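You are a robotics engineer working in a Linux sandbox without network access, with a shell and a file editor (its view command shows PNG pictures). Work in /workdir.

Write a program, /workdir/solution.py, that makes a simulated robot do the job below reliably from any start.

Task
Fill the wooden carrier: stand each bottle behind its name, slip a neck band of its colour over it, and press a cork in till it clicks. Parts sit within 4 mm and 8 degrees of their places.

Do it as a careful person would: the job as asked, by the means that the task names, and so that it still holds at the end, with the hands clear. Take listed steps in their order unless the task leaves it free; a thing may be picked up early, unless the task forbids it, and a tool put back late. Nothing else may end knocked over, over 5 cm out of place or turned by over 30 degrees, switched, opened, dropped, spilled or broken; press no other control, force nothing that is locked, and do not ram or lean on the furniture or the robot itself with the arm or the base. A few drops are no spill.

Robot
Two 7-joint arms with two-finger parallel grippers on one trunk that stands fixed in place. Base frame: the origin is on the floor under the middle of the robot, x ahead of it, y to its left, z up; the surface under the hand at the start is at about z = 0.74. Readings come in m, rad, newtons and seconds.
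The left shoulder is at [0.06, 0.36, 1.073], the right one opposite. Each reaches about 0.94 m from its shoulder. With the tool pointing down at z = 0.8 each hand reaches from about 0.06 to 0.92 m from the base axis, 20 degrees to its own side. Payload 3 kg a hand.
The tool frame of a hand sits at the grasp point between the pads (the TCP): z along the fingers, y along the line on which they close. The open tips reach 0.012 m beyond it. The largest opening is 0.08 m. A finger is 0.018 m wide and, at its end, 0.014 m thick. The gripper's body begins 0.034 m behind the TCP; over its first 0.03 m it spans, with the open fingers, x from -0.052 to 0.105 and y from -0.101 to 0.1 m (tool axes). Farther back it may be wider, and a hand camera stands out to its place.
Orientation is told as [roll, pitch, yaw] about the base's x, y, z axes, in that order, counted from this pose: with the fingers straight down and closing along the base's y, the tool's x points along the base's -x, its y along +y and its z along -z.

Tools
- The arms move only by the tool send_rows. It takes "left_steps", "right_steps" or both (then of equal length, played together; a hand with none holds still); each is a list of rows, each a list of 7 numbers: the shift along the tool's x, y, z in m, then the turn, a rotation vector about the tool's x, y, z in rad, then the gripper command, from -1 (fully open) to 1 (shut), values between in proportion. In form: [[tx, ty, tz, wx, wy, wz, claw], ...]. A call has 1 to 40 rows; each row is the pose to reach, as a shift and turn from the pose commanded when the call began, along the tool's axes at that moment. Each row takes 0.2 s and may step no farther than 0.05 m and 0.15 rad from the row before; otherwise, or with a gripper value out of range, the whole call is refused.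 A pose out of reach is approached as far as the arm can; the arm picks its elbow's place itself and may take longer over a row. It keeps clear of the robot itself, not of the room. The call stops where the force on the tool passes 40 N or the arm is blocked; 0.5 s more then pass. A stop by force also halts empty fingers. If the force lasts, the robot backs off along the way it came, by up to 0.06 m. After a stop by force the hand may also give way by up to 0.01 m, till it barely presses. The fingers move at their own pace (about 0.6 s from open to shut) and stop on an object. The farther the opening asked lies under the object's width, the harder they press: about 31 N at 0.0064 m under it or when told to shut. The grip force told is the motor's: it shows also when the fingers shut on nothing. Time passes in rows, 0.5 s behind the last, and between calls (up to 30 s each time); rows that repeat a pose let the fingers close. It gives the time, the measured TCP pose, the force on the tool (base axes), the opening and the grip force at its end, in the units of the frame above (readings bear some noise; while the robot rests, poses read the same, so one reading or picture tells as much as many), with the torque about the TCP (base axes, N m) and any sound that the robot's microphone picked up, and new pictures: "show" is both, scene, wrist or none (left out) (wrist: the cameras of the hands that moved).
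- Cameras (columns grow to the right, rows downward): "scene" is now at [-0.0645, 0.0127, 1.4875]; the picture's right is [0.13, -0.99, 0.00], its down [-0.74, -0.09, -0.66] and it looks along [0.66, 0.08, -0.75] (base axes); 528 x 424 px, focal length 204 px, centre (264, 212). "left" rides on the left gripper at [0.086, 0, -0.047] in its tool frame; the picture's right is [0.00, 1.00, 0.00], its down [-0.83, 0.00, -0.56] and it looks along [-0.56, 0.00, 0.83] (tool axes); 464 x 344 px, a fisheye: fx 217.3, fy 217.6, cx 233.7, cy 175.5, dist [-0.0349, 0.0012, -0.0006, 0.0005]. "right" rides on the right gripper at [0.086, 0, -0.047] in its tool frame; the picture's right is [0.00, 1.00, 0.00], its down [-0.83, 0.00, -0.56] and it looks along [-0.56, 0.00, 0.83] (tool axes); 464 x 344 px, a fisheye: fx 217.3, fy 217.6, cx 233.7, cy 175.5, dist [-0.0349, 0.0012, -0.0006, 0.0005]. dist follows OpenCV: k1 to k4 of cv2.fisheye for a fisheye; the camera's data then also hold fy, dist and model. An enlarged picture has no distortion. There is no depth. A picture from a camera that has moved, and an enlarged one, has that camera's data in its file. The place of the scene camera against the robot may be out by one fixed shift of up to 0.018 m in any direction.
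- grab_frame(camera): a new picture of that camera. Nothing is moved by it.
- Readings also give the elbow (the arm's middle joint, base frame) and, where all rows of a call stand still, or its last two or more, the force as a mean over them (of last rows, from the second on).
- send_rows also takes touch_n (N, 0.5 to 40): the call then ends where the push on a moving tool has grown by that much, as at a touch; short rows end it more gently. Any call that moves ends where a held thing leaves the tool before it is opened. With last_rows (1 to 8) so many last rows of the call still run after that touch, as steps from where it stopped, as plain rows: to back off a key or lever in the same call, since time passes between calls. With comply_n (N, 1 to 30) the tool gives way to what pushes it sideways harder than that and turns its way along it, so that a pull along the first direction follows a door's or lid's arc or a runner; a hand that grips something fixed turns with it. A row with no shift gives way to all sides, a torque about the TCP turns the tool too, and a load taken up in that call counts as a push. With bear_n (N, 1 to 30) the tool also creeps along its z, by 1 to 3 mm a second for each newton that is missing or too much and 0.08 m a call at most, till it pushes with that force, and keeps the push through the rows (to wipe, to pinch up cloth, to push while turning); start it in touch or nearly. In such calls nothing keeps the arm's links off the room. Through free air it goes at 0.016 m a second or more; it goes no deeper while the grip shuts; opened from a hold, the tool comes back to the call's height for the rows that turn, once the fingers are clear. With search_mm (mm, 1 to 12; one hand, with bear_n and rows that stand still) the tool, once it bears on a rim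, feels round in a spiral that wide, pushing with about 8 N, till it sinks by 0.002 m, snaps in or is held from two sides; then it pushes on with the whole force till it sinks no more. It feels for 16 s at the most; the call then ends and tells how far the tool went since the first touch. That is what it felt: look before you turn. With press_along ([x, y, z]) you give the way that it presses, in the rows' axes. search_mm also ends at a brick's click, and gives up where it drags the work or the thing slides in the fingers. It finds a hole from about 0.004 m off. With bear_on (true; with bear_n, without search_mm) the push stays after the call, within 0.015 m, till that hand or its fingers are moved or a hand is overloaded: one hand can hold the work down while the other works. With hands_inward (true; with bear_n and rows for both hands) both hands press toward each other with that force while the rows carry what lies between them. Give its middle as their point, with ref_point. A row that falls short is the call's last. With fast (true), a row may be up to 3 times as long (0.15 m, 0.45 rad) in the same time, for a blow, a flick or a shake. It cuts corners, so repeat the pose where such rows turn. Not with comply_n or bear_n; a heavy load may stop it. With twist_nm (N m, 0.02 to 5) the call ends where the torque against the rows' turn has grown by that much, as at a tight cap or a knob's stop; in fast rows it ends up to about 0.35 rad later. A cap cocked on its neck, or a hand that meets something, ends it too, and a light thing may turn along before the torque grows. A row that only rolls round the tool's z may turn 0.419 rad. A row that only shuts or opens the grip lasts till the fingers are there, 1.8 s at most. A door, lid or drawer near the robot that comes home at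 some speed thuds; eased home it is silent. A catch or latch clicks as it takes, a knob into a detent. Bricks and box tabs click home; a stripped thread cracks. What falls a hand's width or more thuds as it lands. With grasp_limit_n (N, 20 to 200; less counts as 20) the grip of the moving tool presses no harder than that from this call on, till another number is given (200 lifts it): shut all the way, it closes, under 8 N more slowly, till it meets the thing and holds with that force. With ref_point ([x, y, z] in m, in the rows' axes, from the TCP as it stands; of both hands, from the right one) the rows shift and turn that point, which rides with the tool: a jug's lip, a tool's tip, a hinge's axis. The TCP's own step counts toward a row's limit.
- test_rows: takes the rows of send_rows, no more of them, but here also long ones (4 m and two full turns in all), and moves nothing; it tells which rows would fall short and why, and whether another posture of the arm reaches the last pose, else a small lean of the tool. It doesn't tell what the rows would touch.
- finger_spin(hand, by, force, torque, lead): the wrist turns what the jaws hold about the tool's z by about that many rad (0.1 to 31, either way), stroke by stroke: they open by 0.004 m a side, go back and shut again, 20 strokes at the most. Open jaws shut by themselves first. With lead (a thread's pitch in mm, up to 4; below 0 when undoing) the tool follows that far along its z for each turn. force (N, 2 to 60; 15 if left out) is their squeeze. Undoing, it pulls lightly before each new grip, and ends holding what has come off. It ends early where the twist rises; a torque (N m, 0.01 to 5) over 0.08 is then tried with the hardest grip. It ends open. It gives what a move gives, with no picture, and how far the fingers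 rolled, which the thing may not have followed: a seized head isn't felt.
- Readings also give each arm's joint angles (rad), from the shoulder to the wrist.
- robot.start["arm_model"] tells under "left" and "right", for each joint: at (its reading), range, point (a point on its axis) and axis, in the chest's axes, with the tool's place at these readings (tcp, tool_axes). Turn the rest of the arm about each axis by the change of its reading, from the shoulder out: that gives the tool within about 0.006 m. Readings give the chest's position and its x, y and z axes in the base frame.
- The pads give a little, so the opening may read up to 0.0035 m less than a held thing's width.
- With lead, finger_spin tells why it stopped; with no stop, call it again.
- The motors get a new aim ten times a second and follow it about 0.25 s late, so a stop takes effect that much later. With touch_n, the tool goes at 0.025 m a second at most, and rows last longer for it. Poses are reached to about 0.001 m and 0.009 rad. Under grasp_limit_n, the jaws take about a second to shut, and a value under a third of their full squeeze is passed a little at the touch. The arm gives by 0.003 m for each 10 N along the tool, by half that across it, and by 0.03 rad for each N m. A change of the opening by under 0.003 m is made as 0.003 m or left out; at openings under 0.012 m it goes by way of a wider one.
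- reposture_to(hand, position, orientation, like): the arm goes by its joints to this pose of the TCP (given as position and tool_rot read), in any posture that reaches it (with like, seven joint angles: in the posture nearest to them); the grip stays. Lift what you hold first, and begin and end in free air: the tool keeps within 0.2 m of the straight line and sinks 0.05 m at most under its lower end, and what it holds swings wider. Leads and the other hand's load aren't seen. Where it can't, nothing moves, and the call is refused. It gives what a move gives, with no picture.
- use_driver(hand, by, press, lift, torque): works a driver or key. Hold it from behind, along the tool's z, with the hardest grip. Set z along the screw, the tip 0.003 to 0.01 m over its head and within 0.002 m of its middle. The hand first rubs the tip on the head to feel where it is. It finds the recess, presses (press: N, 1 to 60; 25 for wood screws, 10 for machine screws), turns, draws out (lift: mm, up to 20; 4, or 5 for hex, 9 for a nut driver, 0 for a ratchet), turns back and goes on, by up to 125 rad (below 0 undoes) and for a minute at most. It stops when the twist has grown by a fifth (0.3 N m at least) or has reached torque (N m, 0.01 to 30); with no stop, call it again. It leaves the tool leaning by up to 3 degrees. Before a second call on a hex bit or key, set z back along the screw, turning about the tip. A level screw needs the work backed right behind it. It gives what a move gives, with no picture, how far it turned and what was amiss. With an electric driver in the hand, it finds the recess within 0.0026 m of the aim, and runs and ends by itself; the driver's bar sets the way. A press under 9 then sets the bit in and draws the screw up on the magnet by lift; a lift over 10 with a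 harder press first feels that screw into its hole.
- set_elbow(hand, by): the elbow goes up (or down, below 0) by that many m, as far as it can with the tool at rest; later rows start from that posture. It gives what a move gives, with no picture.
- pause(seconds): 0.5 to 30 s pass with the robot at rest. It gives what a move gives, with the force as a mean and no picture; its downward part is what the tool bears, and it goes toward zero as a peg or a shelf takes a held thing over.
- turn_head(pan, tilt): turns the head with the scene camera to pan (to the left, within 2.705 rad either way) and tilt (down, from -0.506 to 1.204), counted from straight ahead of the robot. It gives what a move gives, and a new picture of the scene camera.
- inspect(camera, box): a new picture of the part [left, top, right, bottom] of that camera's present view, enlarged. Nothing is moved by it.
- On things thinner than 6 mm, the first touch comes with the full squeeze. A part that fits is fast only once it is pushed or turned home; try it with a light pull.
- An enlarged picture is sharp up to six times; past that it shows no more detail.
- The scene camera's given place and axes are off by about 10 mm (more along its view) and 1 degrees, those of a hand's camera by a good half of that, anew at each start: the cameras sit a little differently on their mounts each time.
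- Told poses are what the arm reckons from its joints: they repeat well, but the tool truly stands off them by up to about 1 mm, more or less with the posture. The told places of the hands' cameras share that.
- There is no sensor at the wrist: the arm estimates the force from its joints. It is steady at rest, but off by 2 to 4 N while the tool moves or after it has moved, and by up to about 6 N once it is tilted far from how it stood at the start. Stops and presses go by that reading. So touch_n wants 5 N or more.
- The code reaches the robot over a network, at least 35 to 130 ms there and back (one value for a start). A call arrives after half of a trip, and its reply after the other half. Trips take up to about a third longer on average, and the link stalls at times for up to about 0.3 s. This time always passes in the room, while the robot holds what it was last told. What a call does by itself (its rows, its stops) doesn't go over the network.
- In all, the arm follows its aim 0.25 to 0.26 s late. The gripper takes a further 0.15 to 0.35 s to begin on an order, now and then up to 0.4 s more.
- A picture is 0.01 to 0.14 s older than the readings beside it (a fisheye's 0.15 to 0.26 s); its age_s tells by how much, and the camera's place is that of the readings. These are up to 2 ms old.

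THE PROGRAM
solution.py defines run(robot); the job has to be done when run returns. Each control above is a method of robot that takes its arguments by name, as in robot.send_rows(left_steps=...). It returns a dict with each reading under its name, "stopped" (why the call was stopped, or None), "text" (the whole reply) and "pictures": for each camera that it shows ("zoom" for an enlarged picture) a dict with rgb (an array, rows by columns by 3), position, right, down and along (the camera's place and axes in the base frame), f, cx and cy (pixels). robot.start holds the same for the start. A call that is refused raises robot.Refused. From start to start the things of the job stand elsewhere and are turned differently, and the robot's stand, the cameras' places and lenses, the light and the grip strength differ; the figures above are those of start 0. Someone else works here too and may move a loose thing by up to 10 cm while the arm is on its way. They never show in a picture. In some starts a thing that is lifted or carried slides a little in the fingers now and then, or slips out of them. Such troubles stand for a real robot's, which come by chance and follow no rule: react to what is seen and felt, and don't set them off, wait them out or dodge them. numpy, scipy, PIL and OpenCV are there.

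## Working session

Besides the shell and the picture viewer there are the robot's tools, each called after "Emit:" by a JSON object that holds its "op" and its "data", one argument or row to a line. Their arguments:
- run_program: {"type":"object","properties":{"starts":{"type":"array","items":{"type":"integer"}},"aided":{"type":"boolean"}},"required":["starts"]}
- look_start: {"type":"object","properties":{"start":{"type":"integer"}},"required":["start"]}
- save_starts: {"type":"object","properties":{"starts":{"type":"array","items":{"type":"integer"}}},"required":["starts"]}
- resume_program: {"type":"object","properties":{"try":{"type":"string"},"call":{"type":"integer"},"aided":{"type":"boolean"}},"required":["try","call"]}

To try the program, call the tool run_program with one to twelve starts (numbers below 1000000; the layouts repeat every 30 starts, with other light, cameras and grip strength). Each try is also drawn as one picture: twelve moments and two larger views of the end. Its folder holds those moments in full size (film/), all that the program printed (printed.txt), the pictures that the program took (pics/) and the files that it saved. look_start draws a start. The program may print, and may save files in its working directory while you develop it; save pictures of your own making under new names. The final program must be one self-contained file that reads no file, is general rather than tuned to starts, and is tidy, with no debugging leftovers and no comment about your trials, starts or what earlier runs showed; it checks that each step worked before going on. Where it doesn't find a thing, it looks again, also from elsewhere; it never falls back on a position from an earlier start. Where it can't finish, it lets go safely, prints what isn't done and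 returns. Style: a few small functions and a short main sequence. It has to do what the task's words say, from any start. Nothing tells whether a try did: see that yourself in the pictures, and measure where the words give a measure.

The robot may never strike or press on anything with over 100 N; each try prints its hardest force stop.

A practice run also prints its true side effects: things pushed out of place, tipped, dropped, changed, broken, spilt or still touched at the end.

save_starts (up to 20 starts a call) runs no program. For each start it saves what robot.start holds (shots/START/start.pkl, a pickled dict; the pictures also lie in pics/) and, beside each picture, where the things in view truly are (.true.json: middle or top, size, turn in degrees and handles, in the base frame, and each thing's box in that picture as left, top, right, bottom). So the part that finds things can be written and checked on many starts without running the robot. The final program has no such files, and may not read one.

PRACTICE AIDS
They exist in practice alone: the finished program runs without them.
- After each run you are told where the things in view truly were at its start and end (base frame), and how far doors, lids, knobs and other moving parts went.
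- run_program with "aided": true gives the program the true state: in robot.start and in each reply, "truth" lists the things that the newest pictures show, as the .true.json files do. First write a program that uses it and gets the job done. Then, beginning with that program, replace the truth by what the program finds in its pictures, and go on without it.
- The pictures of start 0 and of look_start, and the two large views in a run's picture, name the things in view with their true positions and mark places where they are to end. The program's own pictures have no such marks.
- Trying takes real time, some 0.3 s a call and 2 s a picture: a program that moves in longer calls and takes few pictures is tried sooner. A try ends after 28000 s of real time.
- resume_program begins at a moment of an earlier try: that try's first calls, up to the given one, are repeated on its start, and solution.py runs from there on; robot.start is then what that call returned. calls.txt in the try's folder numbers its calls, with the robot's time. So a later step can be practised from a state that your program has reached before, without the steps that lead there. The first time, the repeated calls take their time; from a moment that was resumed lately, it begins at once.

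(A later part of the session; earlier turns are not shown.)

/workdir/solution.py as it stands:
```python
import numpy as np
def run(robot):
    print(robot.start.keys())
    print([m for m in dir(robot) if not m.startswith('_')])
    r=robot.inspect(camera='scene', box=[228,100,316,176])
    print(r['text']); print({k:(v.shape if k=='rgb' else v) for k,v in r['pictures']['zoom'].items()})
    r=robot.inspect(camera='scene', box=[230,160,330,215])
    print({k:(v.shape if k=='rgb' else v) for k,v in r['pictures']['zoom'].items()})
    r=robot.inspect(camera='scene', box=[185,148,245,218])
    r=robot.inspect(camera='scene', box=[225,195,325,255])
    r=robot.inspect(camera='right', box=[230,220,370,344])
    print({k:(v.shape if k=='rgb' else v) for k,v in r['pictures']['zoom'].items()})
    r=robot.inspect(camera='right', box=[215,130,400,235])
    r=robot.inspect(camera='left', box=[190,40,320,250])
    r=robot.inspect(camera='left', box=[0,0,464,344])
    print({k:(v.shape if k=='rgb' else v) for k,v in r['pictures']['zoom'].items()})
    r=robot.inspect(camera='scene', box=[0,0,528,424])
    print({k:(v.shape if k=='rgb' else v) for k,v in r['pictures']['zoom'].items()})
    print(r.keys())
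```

Emit:
{"op": "run_program", "data": {
  "starts": [0],
  "aided": true
}}

```text
start 0: the program ran to its end; ended at 1 s after 9 calls; force stops 0; side effects: none; picture: runs/003_start0/film.png
truly, at the start (base frame, m): wooden carrier middle [0.732, 0.094, 0.767], turned -85.0 degrees; cherry cordial bottle middle [0.705, 0.353, 0.8], turned -68.0 degrees; neck band middle [0.601, -0.054, 0.748], turned -67.0 degrees; cherry cordial bottle middle [0.568, 0.274, 0.8], turned -106.0 degrees; neck band middle [0.551, 0.127, 0.748], turned -6.0 degrees; quince cordial bottle middle [0.866, 0.32, 0.8], turned -58.0 degrees; neck band middle [0.528, 0.075, 0.748], turned -86.0 degrees; quince cordial bottle middle [0.713, 0.269, 0.8], turned -79.0 degrees; neck band middle [0.49, -0.105, 0.748], turned -79.0 degrees; mint cordial bottle middle [0.625, 0.374, 0.8], turned -74.0 degrees; neck band middle [0.572, 0.194, 0.748], turned -71.0 degrees; mint cordial bottle middle [0.783, 0.277, 0.8], turned -103.0 degrees; neck band middle [0.559, 0.015, 0.748], turned -101.0 degrees; cork stopper middle [0.477, 0.07, 0.754], turned -6.0 degrees; cork stopper middle [0.463, 0.143, 0.754], turned 45.0 degrees; cork stopper middle [0.876, -0.067, 0.754], turned 113.0 degrees
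truly, at the end (base frame, m): wooden carrier middle [0.732, 0.094, 0.767], turned -85.0 degrees; cherry cordial bottle middle [0.705, 0.353, 0.8], turned -68.0 degrees; neck band middle [0.601, -0.054, 0.748], turned -67.0 degrees; cherry cordial bottle middle [0.568, 0.274, 0.8], turned -106.0 degrees; neck band middle [0.551, 0.127, 0.748], turned -6.0 degrees; quince cordial bottle middle [0.866, 0.32, 0.8], turned -58.0 degrees; neck band middle [0.528, 0.075, 0.748], turned -86.0 degrees; quince cordial bottle middle [0.713, 0.269, 0.8], turned -79.0 degrees; neck band middle [0.49, -0.105, 0.748], turned -79.0 degrees; mint cordial bottle middle [0.625, 0.374, 0.8], turned -74.0 degrees; neck band middle [0.572, 0.194, 0.748], turned -71.0 degrees; mint cordial bottle middle [0.783, 0.277, 0.8], turned -103.0 degrees; neck band middle [0.559, 0.015, 0.748], turned -101.0 degrees; cork stopper middle [0.477, 0.07, 0.754], turned -6.0 degrees; cork stopper middle [0.463, 0.143, 0.754], turned 45.0 degrees; cork stopper middle [0.876, -0.067, 0.754], turned 113.0 degrees
dict_keys(['stopped', 'text', 'time_s', 'left_position', 'left_tool_rot', 'left_ft_force', 'left_wrist_torque', 'left_width', 'left_gripper_force', 'left_joint angles', 'left_elbow', 'right_position', 'right_tool_rot', 'right_ft_force', 'right_wrist_torque', 'right_width', 'right_gripper_force', 'right_joint angles', 'right_elbow', 'chest position', 'chest axes', 'head pan, tilt', 'truth', 'pictures', 'arm_model'])
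['Refused', 'start']
5.58 times; it has an f, cx and cy of its own
{'position': array([-0.0644,  0.0127,  1.4875]), 'right': array([ 0.1266, -0.992 ,  0.    ]), 'down': array([-0.7421, -0.0947, -0.6636]), 'along': array([ 0.6582,  0.084 , -0.7481]), 'f': 1136.5, 'cx': 219.4, 'cy': 624.8, 'age_s': 0.057, 'rgb': (424, 528, 3)}
{'position': array([-0.0645,  0.0127,  1.4875]), 'right': array([ 0.1266, -0.992 ,  0.    ]), 'down': array([-0.7421, -0.0947, -0.6636]), 'along': array([ 0.6582,  0.084 , -0.7481]), 'f': 1075.6, 'cx': 179.5, 'cy': 341.4, 'age_s': 0.053, 'rgb': (424, 528, 3)}
{'position': array([ 0.4316, -0.1934,  1.1503]), 'right': array([1.8e-03, 1.0e+00, 1.0e-04]), 'down': array([ 0.8268, -0.0015,  0.5626]), 'along': array([ 0.5626, -0.0009, -0.8268]), 'f': 422.9, 'cx': 13.0, 'cy': -88.0, 'age_s': 0.212, 'rgb': (464, 464, 3)}
{'position': array([0.5416, 0.2962, 1.1077]), 'right': array([1.1e-03, 1.0e+00, 5.0e-04]), 'down': array([ 0.8271, -0.0012,  0.5621]), 'along': array([ 5.621e-01, -2.000e-04, -8.271e-01]), 'f': 108.2, 'cx': 231.8, 'cy': 231.8, 'age_s': 0.23, 'rgb': (464, 464, 3)}
{'position': array([-0.0645,  0.0127,  1.4875]), 'right': array([ 0.1266, -0.992 ,  0.    ]), 'down': array([-0.7421, -0.0947, -0.6636]), 'along': array([ 0.6582,  0.084 , -0.7481]), 'f': 203.7, 'cx': 264.0, 'cy': 212.0, 'age_s': 0.055, 'rgb': (424, 528, 3)}
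dict_keys(['stopped', 'text', '1.00 times; it has an f, cx and cy of its own', 'truth', 'pictures'])
```

```bash
cd /workdir && ls runs/003_start0 runs/003_start0/pics; cat runs/003_start0/calls.txt; cat > dev/mont.py <<'E'
import sys
from PIL import Image, ImageDraw
def mont(files,out,cols=3,scale=1.0):
    ims=[Image.open(f).convert('RGB') for f in files]
    ims=[im.resize((int(im.width*scale),int(im.height*scale)),Image.LANCZOS) for im in ims]
    w=max(i.width for i in ims);h=max(i.height for i in ims)
    rows=(len(ims)+cols-1)//cols
    W=Image.new('RGB',(w*cols,h*rows))
    d=ImageDraw.Draw(W)
    for i,im in enumerate(ims):
        W.paste(im,(w*(i%cols),h*(i//cols)))
        d.text((w*(i%cols)+3,h*(i//cols)+3),files[i].split('/')[-1],fill=(255,255,0))
    W.save(out)
if __name__=='__main__':
    mont(sys.argv[3:],'/workdir/dev/m.png',int(sys.argv[1]),float(sys.argv[2]))
E
python3 dev/mont.py 3 1.2 $(ls runs/003_start0/pics/*zoom*.png)
```

```text
runs/003_start0:
calls.txt
film
film.png
pics
printed.txt
solution.py

runs/003_start0/pics:
000_left.json
000_left.png
000_right.json
000_right.png
000_scene.json
000_scene.png
001_zoom.json
001_zoom.png
002_zoom.json
002_zoom.png
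003_zoom.json
003_zoom.png
004_zoom.json
004_zoom.png
005_zoom.json
005_zoom.png
006_zoom.json
006_zoom.png
007_zoom.json
007_zoom.png
008_zoom.json
008_zoom.png
009_zoom.json
009_zoom.png
1 0.1 s inspect
2 0.2 s inspect
3 0.3 s inspect
4 0.4 s inspect
5 0.5 s inspect
6 0.6 s inspect
7 0.7 s inspect
8 0.8 s inspect
9 0.9 s inspect
```

View /workdir/dev/m.png

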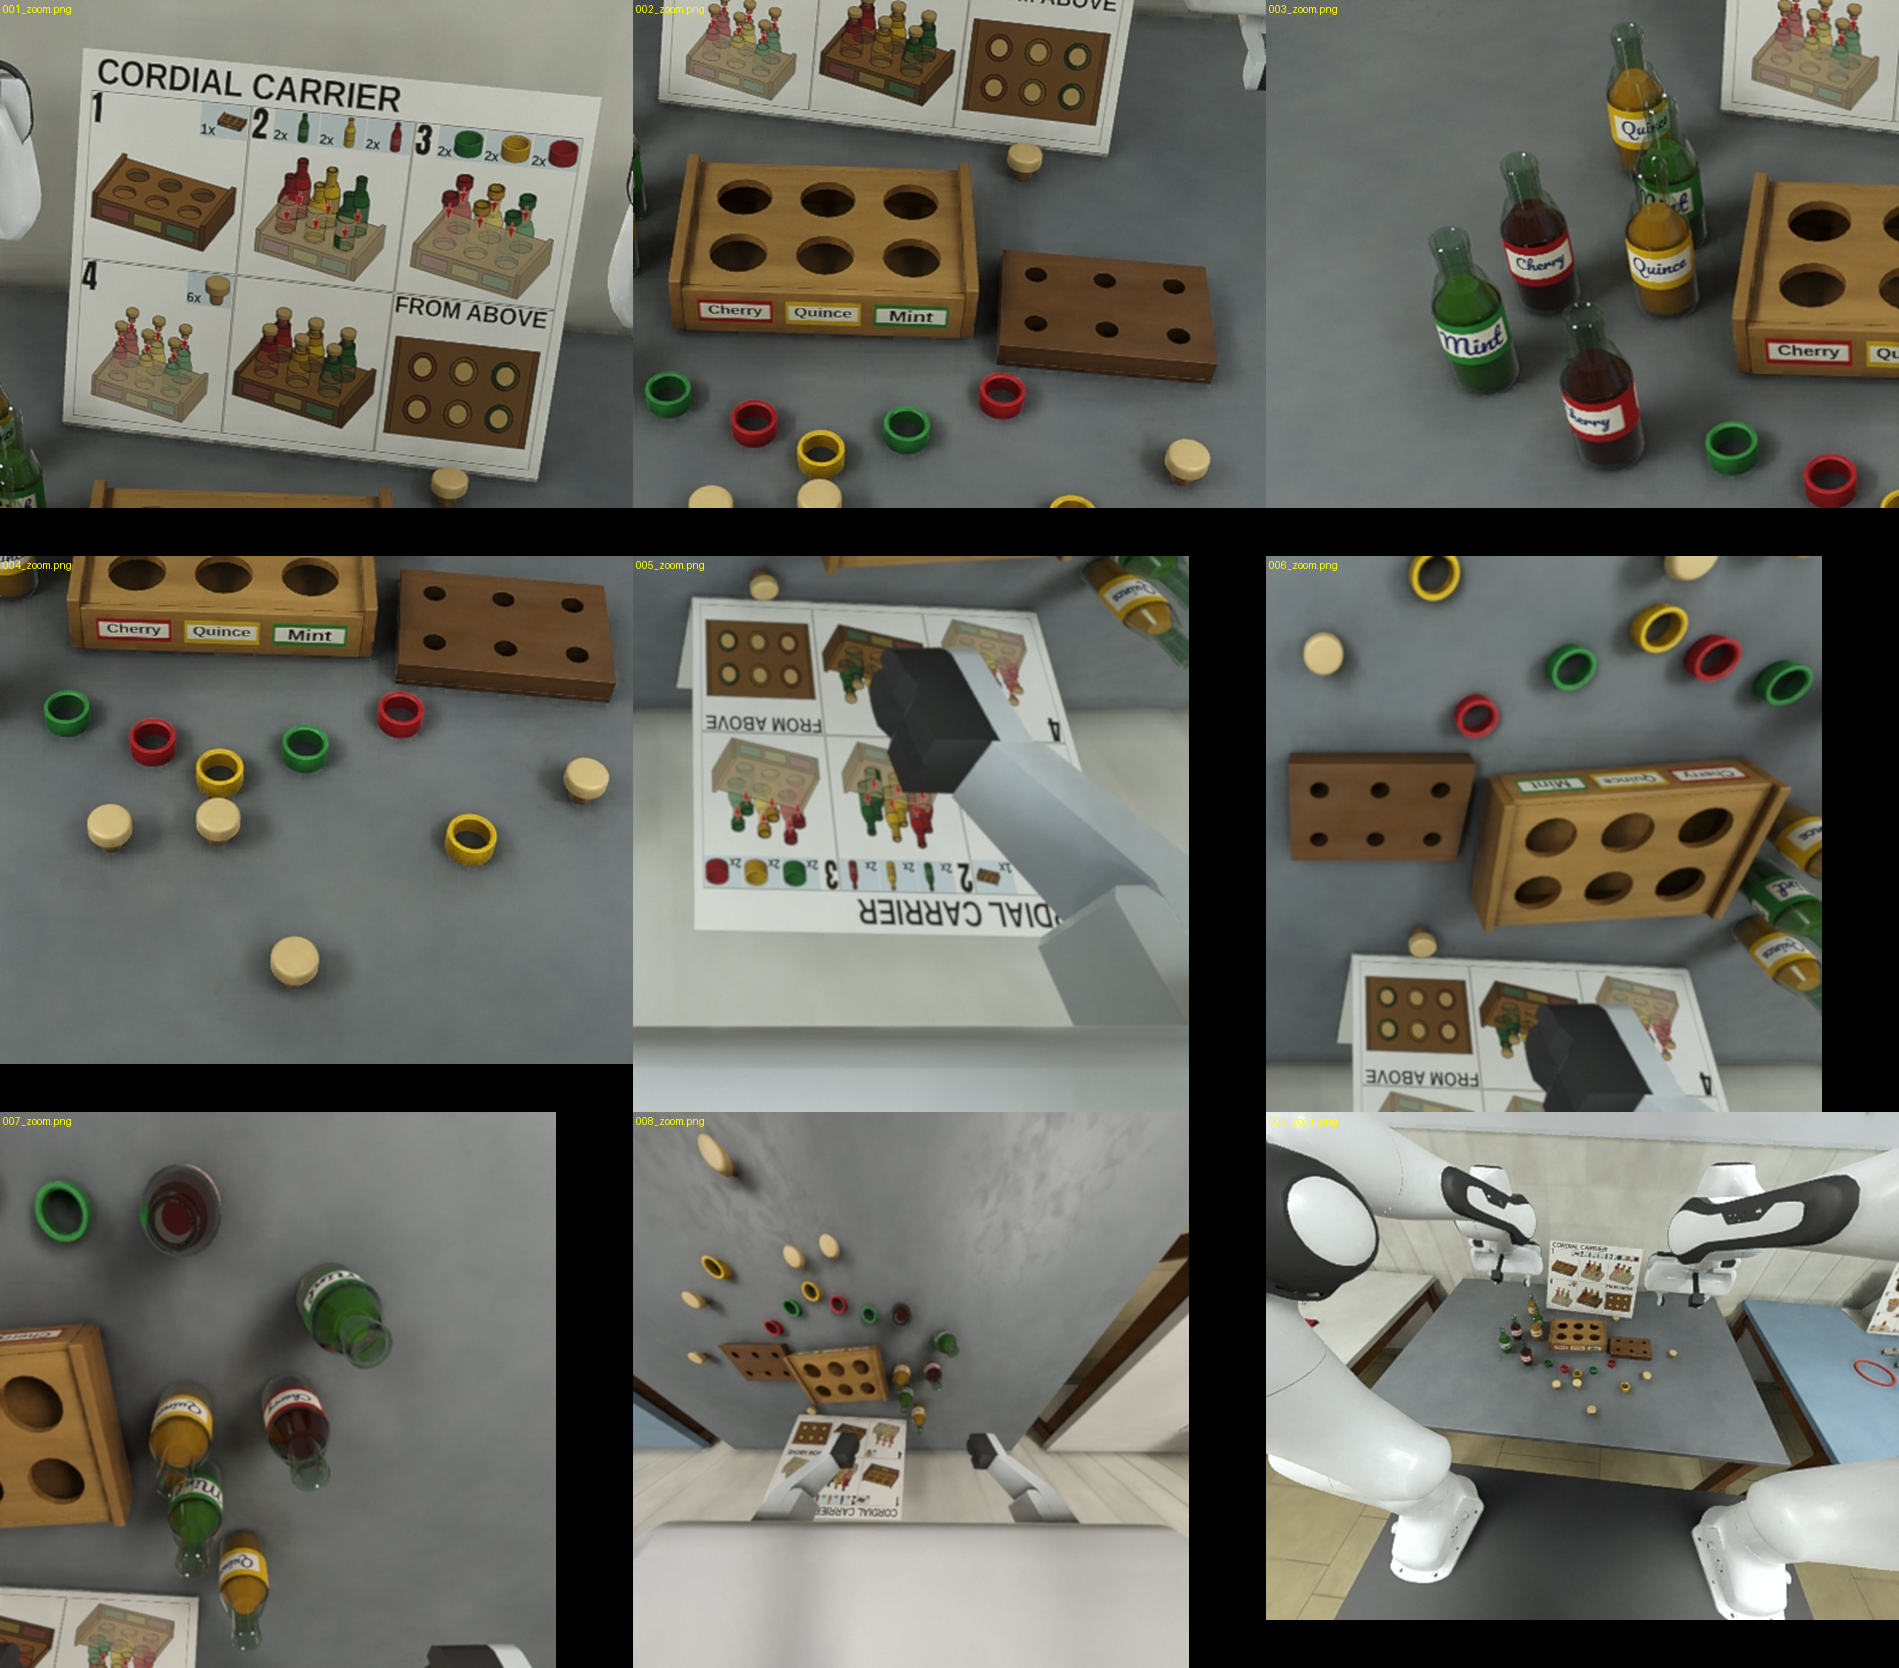

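```bash
cd /workdir && cat > dev/base.py <<'E'
import numpy as np, pickle, cv2
from scipy.spatial.transform import Rotation as Rot
DOWN=np.diag([-1.0,1.0,-1.0])
def attitude(yaw,tilt=0.0):
    return Rot.from_euler('ZY',[yaw,-tilt]).as_matrix()@DOWN
class Rig:
    def __init__(s,robot):
        s.robot=robot; s.last=robot.start; s.claw={'left':-1.0,'right':-1.0}; s.log=[]
    def pose(s,h):
        return np.array(s.last[h+'_position']), Rot.from_euler('xyz',s.last[h+'_tool_rot']).as_matrix()@DOWN
    def rows(s,h,ways,claw,step=0.045,turn=0.13,hold=0):
        p0,R0=s.pose(h); p,R=p0,R0; rows=[]
        for q,Q in ways:
            q=np.array(q,float); w=Rot.from_matrix(R.T@Q).as_rotvec()
            n=max(1,int(np.ceil(max(np.linalg.norm(q-p)/step,np.linalg.norm(w)/turn))))
            for k in range(1,n+1):
                pk=p+(q-p)*k/n; Rk=R@Rot.from_rotvec(w*k/n).as_matrix()
                rows.append([*map(float,R0.T@(pk-p0)),*map(float,Rot.from_matrix(R0.T@Rk).as_rotvec()),float(claw)])
            p,R=q,Q
        return rows+[rows[-1]]*hold
    def move(s,h,ways,claw=None,step=0.045,turn=0.13,hold=0,**kw):
        if claw is not None: s.claw[h]=claw
        rows=s.rows(h,ways,s.claw[h],step,turn,hold)
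        s.last=s.robot.send_rows(**{h+'_steps':rows},**kw)
        r=s.last; p,R=s.pose(h)
        print(h,'t',r['time_s'],'p',p,'err mm',np.round((p-ways[-1][0])*1e3,1),'rot err',np.round(Rot.from_matrix(R@ways[-1][1].T).as_rotvec(),4),'F',r[h+'_ft_force'],'w',r[h+'_width'],'g',r[h+'_gripper_force'],'stop',r['stopped'])
        return r
    def box(s,h,point,radius):
        p,R=s.pose(h)
        c=p+R@[0.086,0,-0.047]
        A=R@np.array([[0,1,0],[-0.827,0,-0.562],[-0.562,0,0.827]]).T
        v=A.T@(np.array(point)-c); d=np.linalg.norm(v)
        th=np.arccos(v[2]/d); td=th*(1-0.0349*th**2); u=v[:2]/max(1e-9,np.hypot(*v[:2]))*td*217.3+[233.7,175.5]
        r=217.3*np.arctan(radius/d)
        return [float(max(0,u[0]-r)),float(max(0,u[1]-r)),float(min(464,u[0]+r)),float(min(344,u[1]+r))]
    def zoom(s,h,point,radius,tag=''):
        r=s.robot.inspect(camera=h,box=s.box(h,point,radius))
        s.log.append(dict(tag=tag,hand=h,pose=s.pose(h),pic=r['pictures']['zoom'],truth=r.get('truth'),joints=s.last[h+'_joint angles']))
        return r['pictures']['zoom']
    def save(s,name): pickle.dump(s.log,open(name,'wb'))
def over(cam_xyz,yaw,tilt=0.0):
    R=attitude(yaw,tilt)
    return np.array(cam_xyz)-R@[0.086,0,-0.047],R
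def aim(point,dist,yaw,tilt=0.0):
    R=attitude(yaw,tilt)
    return over(np.array(point)-dist*R@[-0.562,0,0.827],yaw,tilt)
E
cat > dev/e1.py <<'E'
def run(robot):
    g=Rig(robot)
    C=np.array([0.732,0.094,0.795])
    g.move('right',[([0.45,-0.4,1.1],attitude(0))])
    for yaw,tilt,d in [(0,-0.3,0.25),(-0.7,-0.3,0.25),(-1.4,-0.3,0.25),(-0.4,-0.55,0.25),(-0.4,0,0.3),(0.5,-0.3,0.25),(0,-0.3,0.19)]:
        r=g.move('left',[aim(C,d,yaw,tilt)])
        print(r['left_joint angles'])
        g.zoom('left',C,0.14,'carrier')
    print(r['text'])
    # profile of parts
    B=np.array([0.568,0.274,0.80])
    g.move('left',[([0.45,0.2,1.0],attitude(0))])
    g.move('left',[aim(B,0.2,0,0.3)])
    g.zoom('left',B,0.075,'bottle')
    g.zoom('left',B+[0,0,0.04],0.035,'neck')
    r=robot.inspect(camera='scene',box=[150,150,270,270]); g.log.append(dict(tag='scene',pic=r['pictures']['zoom']))
    K=np.array([0.463,0.143,0.754])
    g.move('left',[([0.42,0.2,0.95],attitude(0)),aim(K,0.17,0,0.4)])
    g.zoom('left',K,0.03,'cork')
    g.zoom('left',[0.551,0.127,0.748],0.03,'band')
    r=robot.grab_frame(camera='scene'); r=robot.grab_frame(camera='left')
    r=robot.inspect(camera='scene',box=[190,180,290,280]); g.log.append(dict(tag='scene',pic=r['pictures']['zoom']))
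    g.move('left',[([0.5,0.2,1.0],attitude(0))])
    g.move('left',[([0.5,0.1,1.0],attitude(1.57))])
    r=robot.grab_frame(camera='scene')
    r=robot.inspect(camera='scene',box=[190,100,310,220]); g.log.append(dict(tag='scene',pic=r['pictures']['zoom'],pose=g.pose('left')))
    g.move('right',[([0.35,-0.25,1.05],attitude(0.8,0.9))])
    r=robot.grab_frame(camera='right')
    g.zoom('right',[0.5,0.1,1.05],0.15,'hand')
    g.save('e1.pkl')
E
cat dev/base.py dev/e1.py > solution.py
```

```text
(no output)
```

Emit:
{"op": "run_program", "data": {
  "starts": [0],
  "aided": true
}}

```text
start 0: the program ran to its end; ended at 33 s after 33 calls; force stops 0; side effects: none; picture: runs/004_start0/film.png
truly, at the start (base frame, m): wooden carrier middle [0.732, 0.094, 0.767], turned -85.0 degrees; cherry cordial bottle middle [0.705, 0.353, 0.8], turned -68.0 degrees; neck band middle [0.601, -0.054, 0.748], turned -67.0 degrees; cherry cordial bottle middle [0.568, 0.274, 0.8], turned -106.0 degrees; neck band middle [0.551, 0.127, 0.748], turned -6.0 degrees; quince cordial bottle middle [0.866, 0.32, 0.8], turned -58.0 degrees; neck band middle [0.528, 0.075, 0.748], turned -86.0 degrees; quince cordial bottle middle [0.713, 0.269, 0.8], turned -79.0 degrees; neck band middle [0.49, -0.105, 0.748], turned -79.0 degrees; mint cordial bottle middle [0.625, 0.374, 0.8], turned -74.0 degrees; neck band middle [0.572, 0.194, 0.748], turned -71.0 degrees; mint cordial bottle middle [0.783, 0.277, 0.8], turned -103.0 degrees; neck band middle [0.559, 0.015, 0.748], turned -101.0 degrees; cork stopper middle [0.477, 0.07, 0.754], turned -6.0 degrees; cork stopper middle [0.463, 0.143, 0.754], turned 45.0 degrees; cork stopper middle [0.876, -0.067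, 0.754], turned 113.0 degrees
truly, at the end (base frame, m): wooden carrier middle [0.732, 0.094, 0.767], turned -85.0 degrees; cherry cordial bottle middle [0.705, 0.353, 0.8], turned -68.0 degrees; neck band middle [0.601, -0.054, 0.748], turned -67.0 degrees; cherry cordial bottle middle [0.568, 0.274, 0.8], turned -106.0 degrees; neck band middle [0.551, 0.127, 0.748], turned -6.0 degrees; quince cordial bottle middle [0.866, 0.32, 0.8], turned -58.0 degrees; neck band middle [0.528, 0.075, 0.748], turned -86.0 degrees; quince cordial bottle middle [0.713, 0.269, 0.8], turned -79.0 degrees; neck band middle [0.49, -0.105, 0.748], turned -79.0 degrees; mint cordial bottle middle [0.625, 0.374, 0.8], turned -74.0 degrees; neck band middle [0.572, 0.194, 0.748], turned -71.0 degrees; mint cordial bottle middle [0.783, 0.277, 0.8], turned -103.0 degrees; neck band middle [0.559, 0.015, 0.748], turned -101.0 degrees; cork stopper middle [0.477, 0.07, 0.754], turned -6.0 degrees; cork stopper middle [0.463, 0.143, 0.754], turned 45.0 degrees; cork stopper middle [0.876, -0.067, 0.754], turned 113.0 degrees
err [ 0.0046 -0.0031 -0.0032] F [-2.8, 0.7, 1.8] w 0.08 g 0.1 stop None
[0.295, 0.785, 0.223, 1.166, -0.408, 1.405, -0.826]
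left t 9.4 p [0.741  0.0931 0.9622] err mm [-25.1  13.5   2.5] rot err [-0.1381 -0.1125 -0.6727] F [-0.4, 1.3, 1.5] w 0.08 g 0.0 stop None
[0.419, 1.131, 0.056, 0.529, -0.257, 1.803, -0.649]
left t 11.4 p [0.6561 0.1271 0.9962] err mm [0.2 0.9 0.1] rot err [-0.0008 -0.0018  0.002 ] F [0.4, -0.3, 1.1] w 0.08 g 0.3 stop None
[0.365, 0.344, 0.009, 1.801, -0.003, 0.995, -0.024]
left t 13.7 p [0.7278 0.0912 0.9649] err mm [ 0.1 -0.5  1.2] rot err [ 0.004  -0.0013 -0.0019] F [-2.4, 0.0, 0.4] w 0.08 g 0.1 stop None
[0.354, 0.806, -0.049, 1.107, 0.25, 1.443, 0.757]
left t 15.2 p [0.7441 0.0936 0.905 ] err mm [-0.6 -0.4 -1.4] rot err [0.    0.005 0.   ] F [-1.5, 0.7, 1.3] w 0.08 g 0.0 stop None
[0.346, 1.066, -0.005, 0.782, 0.106, 1.583, 0.326]
time_s: 15.2
left_position: [0.7441, 0.0936, 0.905]
left_tool_rot: [0.0, 0.305, 0.0]
left_ft_force: [-1.5, 0.7, 1.3]
left_wrist_torque: [-0.16, -0.21, -0.09]
left_width: 0.08
left_gripper_force: 0.0
left_joint angles: [0.346, 1.066, -0.005, 0.782, 0.106, 1.583, 0.326]
left_elbow: [0.3581, 0.2529, 1.1532]
right_position: [0.4505, -0.3994, 1.1002]
right_tool_rot: [0.0, 0.0, 0.0]
right_ft_force: [-0.2, 0.1, 1.5]
right_wrist_torque: [0.0, -0.06, 0.02]
right_width: 0.08
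right_gripper_force: 0.1
right_joint angles: [0.047, -0.506, -0.133, 2.494, -0.07, 1.15, -0.04]
right_elbow: [-0.021, -0.3748, 1.389]
left joints allow a turn about the tool's z of: [4.189, -1.745]
chest position: [0.0001, 0.0002, 1.0731]
chest axes: [[1.0, 0.0, 0.0001], [0.0, 1.0, 0.0], [-0.0001, 0.0, 1.0]]
head pan, tilt: [0.127, 0.845]
left t 17.6 p [0.4497 0.2007 0.9991] err mm [-0.3  0.7 -0.9] rot err [-0.001 -0.007 -0.002] F [0.0, -0.8, 2.8] w 0.08 g 0.1 stop None
left t 18.9 p [0.5069 0.274  0.9057] err mm [-0.9  0.   0.4] rot err [-0.0048  0.008   0.0015] F [-0.4, 0.8, 1.4] w 0.08 g 0.2 stop None
left t 21.6 p [0.4185 0.1424 0.836 ] err mm [ 0.7 -0.6 -0.5] rot err [ 0.0028 -0.008   0.0052] F [-0.3, -0.4, 3.2] w 0.08 g 0.0 stop None
left t 24.0 p [0.5015 0.2001 0.9994] err mm [ 1.5  0.1 -0.6] rot err [-0.005  0.002 -0.01 ] F [-0.9, -0.2, -0.3] w 0.08 g 0.0 stop None
left t 28.8 p [0.5006 0.1003 0.999 ] err mm [ 0.6  0.3 -1. ] rot err [0.002 0.002 0.01 ] F [-1.4, 1.1, 0.8] w 0.08 g 0.1 stop None
right t 32.8 p [ 0.3746 -0.2861  1.0627] err mm [ 24.6 -36.1  12.7] rot err [-0.0905  0.2046 -0.1855] F [0.3, 0.7, 3.1] w 0.08 g 0.0 stop None
```

```bash
cd /workdir && head -8 runs/004_start0/printed.txt; ls runs/004_start0 runs/004_start0/pics | tr '\n' ' '; python3 dev/mont.py 4 1.0 $(ls runs/004_start0/pics/*.png | tail -n +4)
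```

```text
right t 2.3 p [ 0.4507 -0.3995  1.0999] err mm [ 0.7  0.5 -0.1] rot err [0. 0. 0.] F [1.1, 1.2, 0.4] w 0.08 g 0.1 stop None
left t 4.1 p [0.7276 0.0944 0.9645] err mm [0.5 0.4 0.8] rot err [0.0038 0.002  0.0008] F [-2.1, 0.0, 2.5] w 0.08 g 0.1 stop None
[0.279, 0.909, 0.136, 0.92, 0.0, 1.6, 0.379]
left t 6.0 p [0.728  0.0965 0.9622] err mm [-0.3 -0.6 -1.5] rot err [-0.0049  0.0016 -0.0035] F [-1.8, 0.6, 2.6] w 0.08 g 0.2 stop None
[0.311, 0.915, 0.171, 0.918, -0.208, 1.611, -0.246]
left t 7.9 p [0.7311 0.0983 0.9643] err mm [-0.1 -0.5  0.6] rot err [ 0.0046 -0.0031 -0.0032] F [-2.8, 0.7, 1.8] w 0.08 g 0.1 stop None
[0.295, 0.785, 0.223, 1.166, -0.408, 1.405, -0.826]
left t 9.4 p [0.741  0.0931 0.9622] err mm [-25.1  13.5   2.5] rot err [-0.1381 -0.1125 -0.6727] F [-0.4, 1.3, 1.5] w 0.08 g 0.0 stop None
runs/004_start0: calls.txt e1.pkl film film.png pics printed.txt solution.py  runs/004_start0/pics: 000_left.json 000_left.png 000_right.json 000_right.png 000_scene.json 000_scene.png 003_zoom.json 003_zoom.png 006_zoom.json 006_zoom.png 008_zoom.json 008_zoom.png 010_zoom.json 010_zoom.png 013_zoom.json 013_zoom.png 015_zoom.json 015_zoom.png 017_zoom.json 017_zoom.png 021_zoom.json 021_zoom.png 022_zoom.json 022_zoom.png 023_zoom.json 023_zoom.png 025_zoom.json 025_zoom.png 026_zoom.json 026_zoom.png 027_scene.json 027_scene.png 028_left.json 028_left.png 029_zoom.json 029_zoom.png 033_scene.json 033_scene.png 034_zoom.json 034_zoom.png 036_right.json 036_right.png 037_zoom.json 037_zoom.png 
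```

View /workdir/dev/m.png

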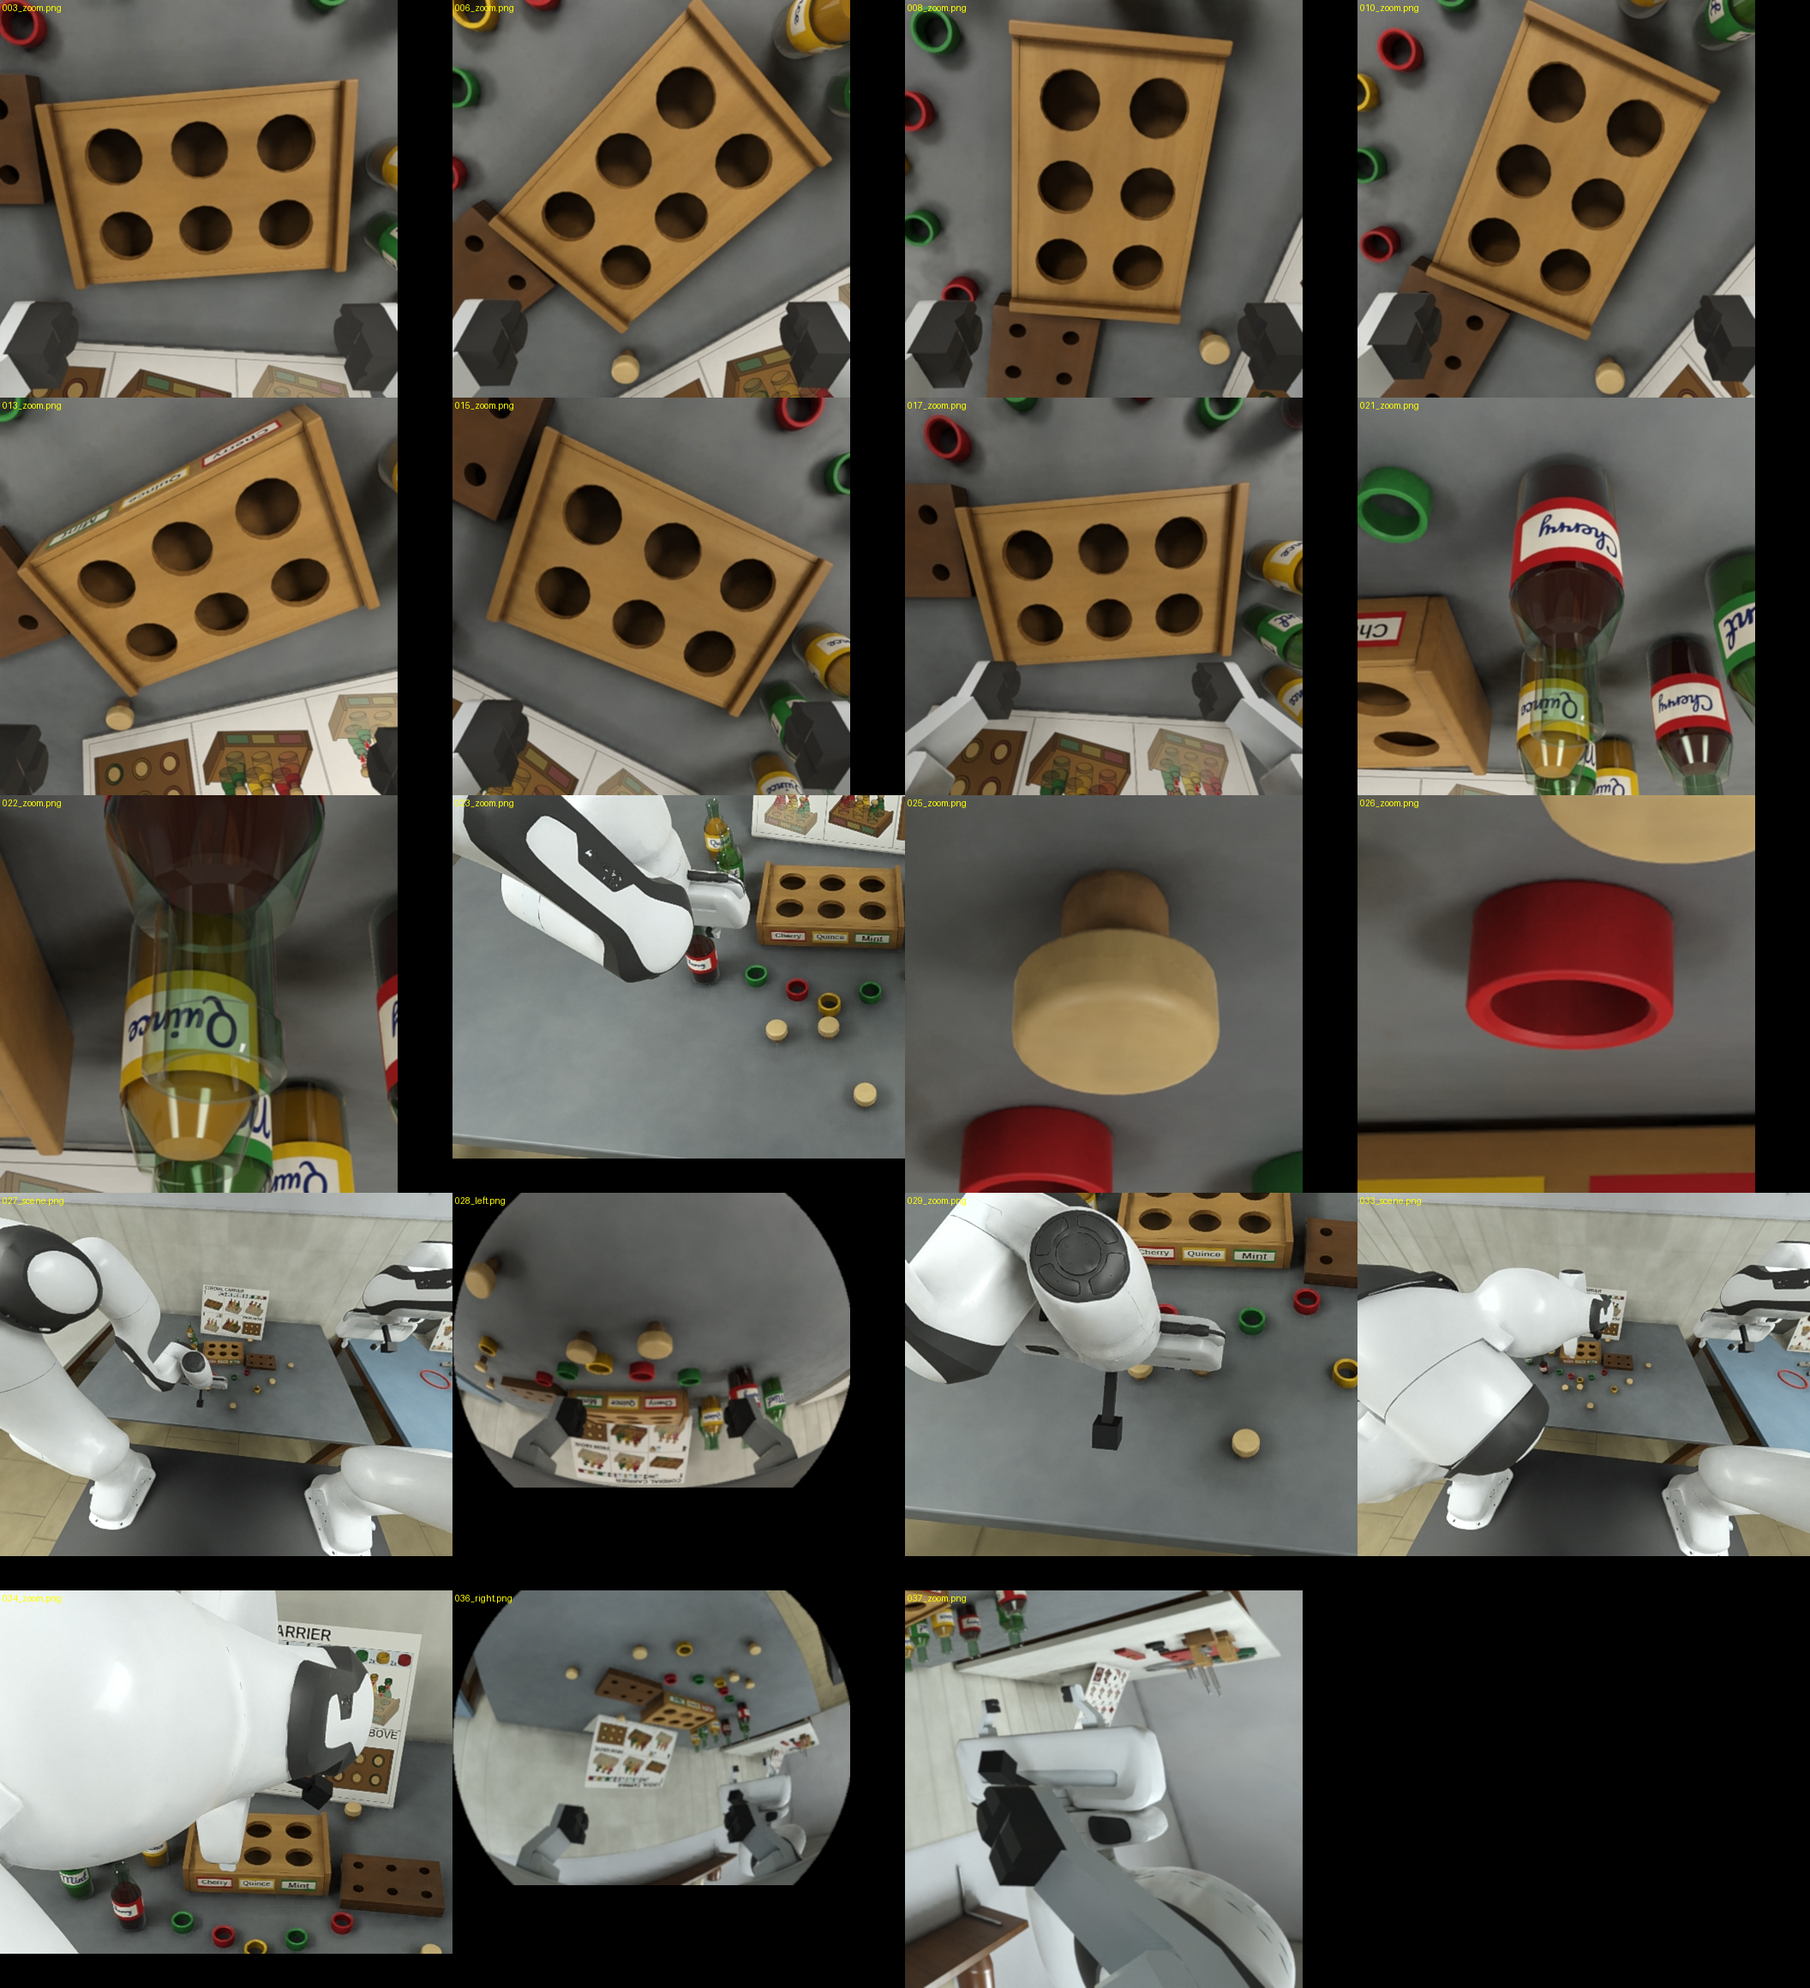

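```bash
cd /workdir && cat > dev/geo.py <<'E'
import numpy as np, cv2, pickle
from scipy.spatial.transform import Rotation as Rot
from scipy.optimize import least_squares
from scipy.ndimage import map_coordinates
class Cam:
    def __init__(s,pic,d=np.zeros(6),fs=1.0):
        A=np.array([pic['right'],pic['down'],pic['along']]).T
        U,_,Vt=np.linalg.svd(A); A=U@Vt
        s.c=np.array(pic['position'])+A@d[:3]; s.A=A@Rot.from_rotvec(d[3:6]).as_matrix()
        s.f=pic['f']*fs; s.o=np.array([pic['cx'],pic['cy']])-0.5; s.rgb=pic['rgb']
    def px(s,P):
        v=(np.asarray(P)-s.c)@s.A
        return v[...,:2]/v[...,2:]*s.f+s.o
    def ray(s,u):
        u=(np.asarray(u,float)-s.o)/s.f
        return np.concatenate([u,np.ones_like(u[...,:1])],-1)@s.A.T
    def at(s,u,z):
        r=s.ray(u); return s.c+r*((z-s.c[2])/r[...,2:])
def sample(img,u):
    u=np.asarray(u,np.float32); sh=u.shape[:-1]
    o=cv2.remap(img,u[...,0].reshape(-1,sh[-1]),u[...,1].reshape(-1,sh[-1]),cv2.INTER_LINEAR,borderMode=cv2.BORDER_REPLICATE)
    return o.reshape(sh+img.shape[2:])
E
cat > dev/ba1.py <<'E'
from geo import *
L=[l for l in pickle.load(open('../runs/004_start0/e1.pkl','rb')) if l['tag']=='carrier']
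print(L[0]['truth'][:1] if L[0]['truth'] else None)
yaw=np.radians(5)
def holes(x,y,z,yaw,pa,pb):
    c,s=np.cos(yaw),np.sin(yaw)
    return np.array([[x+c*i*pa-s*j*pb,y+s*i*pa+c*j*pb,z] for i in(-.5,.5) for j in(1,0,-1)])
obs=[]
for l in L:
    cam=Cam(l['pic']); g=cv2.GaussianBlur(l['pic']['rgb'][...,0].astype(np.float32),(0,0),0.7)
    H=holes(.732,.094,.785,yaw,.07,.07); o=[]
    n,lab,st,ce=cv2.connectedComponentsWithStats((g<0.6*np.median(g[180:280,180:280][g[180:280,180:280]>100])).astype(np.uint8))
    for k,h in enumerate(H):
        u=cam.px(h); i=np.argmin(np.linalg.norm(ce-u,axis=1)+1e3*(st[:,4]<500))
        c=cam.at(ce[i],.785)
        a=np.linspace(0,2*np.pi,48,endpoint=False); r=np.linspace(.017,.031,141)
        P=c+np.stack([np.cos(a)[:,None]*r,np.sin(a)[:,None]*r,0*a[:,None]*r],-1)
        U=cam.px(P); v=sample(g,U)
        top=np.median(v[:,-15:],axis=1)
        for j in range(48):
            d=np.gradient(cv2.GaussianBlur(v[j][None],(0,0),3)[0])
            lo=np.where(v[j]<0.8*top[j])[0]
            if len(lo)==0: continue
            m=lo[-1]; a0=max(0,m-12); m=a0+np.argmax(d[a0:m+6])
            o.append((k,*U[j,m]))
    obs.append(np.array(o))
def res(p,use):
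    H=holes(*p[:6]); out=[]
    for i in use:
        cam=Cam(L[i]['pic'],p[7:13],p[13]); o=obs[i]
        P=cam.at(o[:,1:],p[2]); out.append(np.linalg.norm(P-H[o[:,0].astype(int)],axis=1)-p[6])
    return np.concatenate(out)*1e3
for use in [range(7),[0,1,2,5],[0,2,4],[2,4,5],[3,4,5,6]]:
  for fixf in (0,1):
    p0=np.r_[.732,.094,.785,yaw,.07,.07,.024,np.zeros(6),1]
    f=lambda p:np.r_[res(p,use),(p[13]-1)*1e5*fixf]
    r=least_squares(f,p0,loss='soft_l1',f_scale=0.2,x_scale=1e-3)
    print(list(use),np.round(r.x[:3]*1e3,2),np.degrees(r.x[3]).round(2),np.round(r.x[4:7]*1e3,2),np.round(r.x[7:10]*1e3,2),np.degrees(r.x[10:13]).round(2),r.x[13].round(4),'med res',[np.median(np.abs(res(r.x,[i]))).round(2) for i in range(7)])
E
cd dev && python3 ba1.py
```

```text
[{'name': 'wooden carrier', 'centre': [0.732, 0.094, 0.767], 'size': [0.236, 0.156, 0.055], 'yaw': -85.0, 'tilt': 0, 'foot_top_z': [0.74, 0.795]}]
[0, 1, 2, 3, 4, 5, 6] [731.74  93.67 783.24] 6.85 [67.52 67.61 22.3 ] [-3.37  2.67  7.34] [ 0.1   0.32 -2.43] 1.0008 med res [np.float64(0.7), np.float64(0.25), np.float64(0.26), np.float64(0.84), np.float64(0.27), np.float64(0.3), np.float64(0.16)]
[0, 1, 2, 3, 4, 5, 6] [731.74  93.67 783.23] 6.86 [67.57 67.66 22.31] [-3.38  2.68  7.37] [ 0.1   0.33 -2.43] 1.0 med res [np.float64(0.7), np.float64(0.25), np.float64(0.26), np.float64(0.84), np.float64(0.27), np.float64(0.3), np.float64(0.16)]
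[0, 1, 2, 5] [ 731.82   92.72 1011.79] -129.59 [-9.27 -0.    4.64] [ 0.24 63.04 43.01] [  4.2   -2.07 133.71] 301.3663 med res [np.float64(0.0), np.float64(0.0), np.float64(0.0), np.float64(11.6), np.float64(68.72), np.float64(0.0), np.float64(1.24)]
[0, 1, 2, 5] [731.92  92.94 976.62] -6.18 [4.84 4.84 1.6 ] [ 1.4  53.74 58.52] [ 1.45 -3.99  9.95] 1.0 med res [np.float64(0.05), np.float64(0.15), np.float64(0.1), np.float64(11.59), np.float64(61.25), np.float64(0.07), np.float64(17.67)]
[0, 2, 4] [732.36  93.05 783.55] 3.87 [64.37 64.39 21.3 ] [ 2.21  0.97 13.94] [-0.31 -0.91  0.28] 1.0261 med res [np.float64(0.16), np.float64(0.2), np.float64(0.16), np.float64(1.28), np.float64(0.19), np.float64(1.02), np.float64(1.36)]
[0, 2, 4] [732.36  93.04 782.67] 3.96 [65.64 65.71 21.73] [ 1.98  1.64 16.01] [-0.12 -0.87  0.19] 1.0 med res [np.float64(0.15), np.float64(0.22), np.float64(0.18), np.float64(1.27), np.float64(0.19), np.float64(1.04), np.float64(1.27)]
[2, 4, 5] [731.64  93.69 782.82] 5.74 [65.05 65.15 21.54] [-3.16  1.15 14.71] [-0.08  0.22 -1.39] 1.0112 med res [np.float64(0.87), np.float64(0.24), np.float64(0.19), np.float64(1.16), np.float64(0.13), np.float64(0.15), np.float64(0.62)]
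[2, 4, 5] [731.63  93.69 782.5 ] 5.79 [65.57 65.68 21.72] [-3.26  1.42 15.71] [-0.01  0.24 -1.45] 1.0 med res [np.float64(0.88), np.float64(0.24), np.float64(0.18), np.float64(1.15), np.float64(0.13), np.float64(0.15), np.float64(0.63)]
[3, 4, 5, 6] [731.94  94.51 785.21] 5.12 [66.9  66.89 22.1 ] [-2.18  2.84  6.48] [-0.05  0.12 -0.81] 1.0061 med res [np.float64(0.95), np.float64(0.81), np.float64(0.98), np.float64(0.15), np.float64(0.17), np.float64(0.18), np.float64(0.19)]
[3, 4, 5, 6] [731.92  94.5  785.1 ] 5.15 [67.27 67.26 22.23] [-2.23  2.84  6.69] [-0.04  0.13 -0.84] 1.0 med res [np.float64(0.96), np.float64(0.79), np.float64(0.96), np.float64(0.16), np.float64(0.17), np.float64(0.18), np.float64(0.18)]
```

```bash
cd /workdir && cat > dev/e2.py <<'E'
def run(robot):
    g=Rig(robot)
    C=np.array([0.732,0.094,0.785])
    g.move('right',[([0.45,-0.4,1.1],attitude(0))])
    for yaw,tilt,d in [(0,-0.3,0.25),(-0.7,-0.3,0.25),(-1.4,-0.3,0.25),(-1.4,0.1,0.25),(-0.4,0,0.3),(0.5,-0.3,0.25),(0,-0.3,0.19),(-0.4,0.3,0.25)]:
        r=g.move('left',[aim(C,d,yaw,tilt)])
        g.zoom('left',C,0.13,'early')
        g.last=robot.pause(seconds=0.5)
        print('   ',g.last['left_position'],g.last['left_tool_rot'],r['left_position'],r['left_tool_rot'])
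        g.zoom('left',C,0.13,'carrier')
    g.last=robot.pause(seconds=2)
    g.zoom('left',C,0.13,'late')
    g.save('e2.pkl')
E
cat dev/base.py dev/e2.py > solution.py
```

```text
(no output)
```

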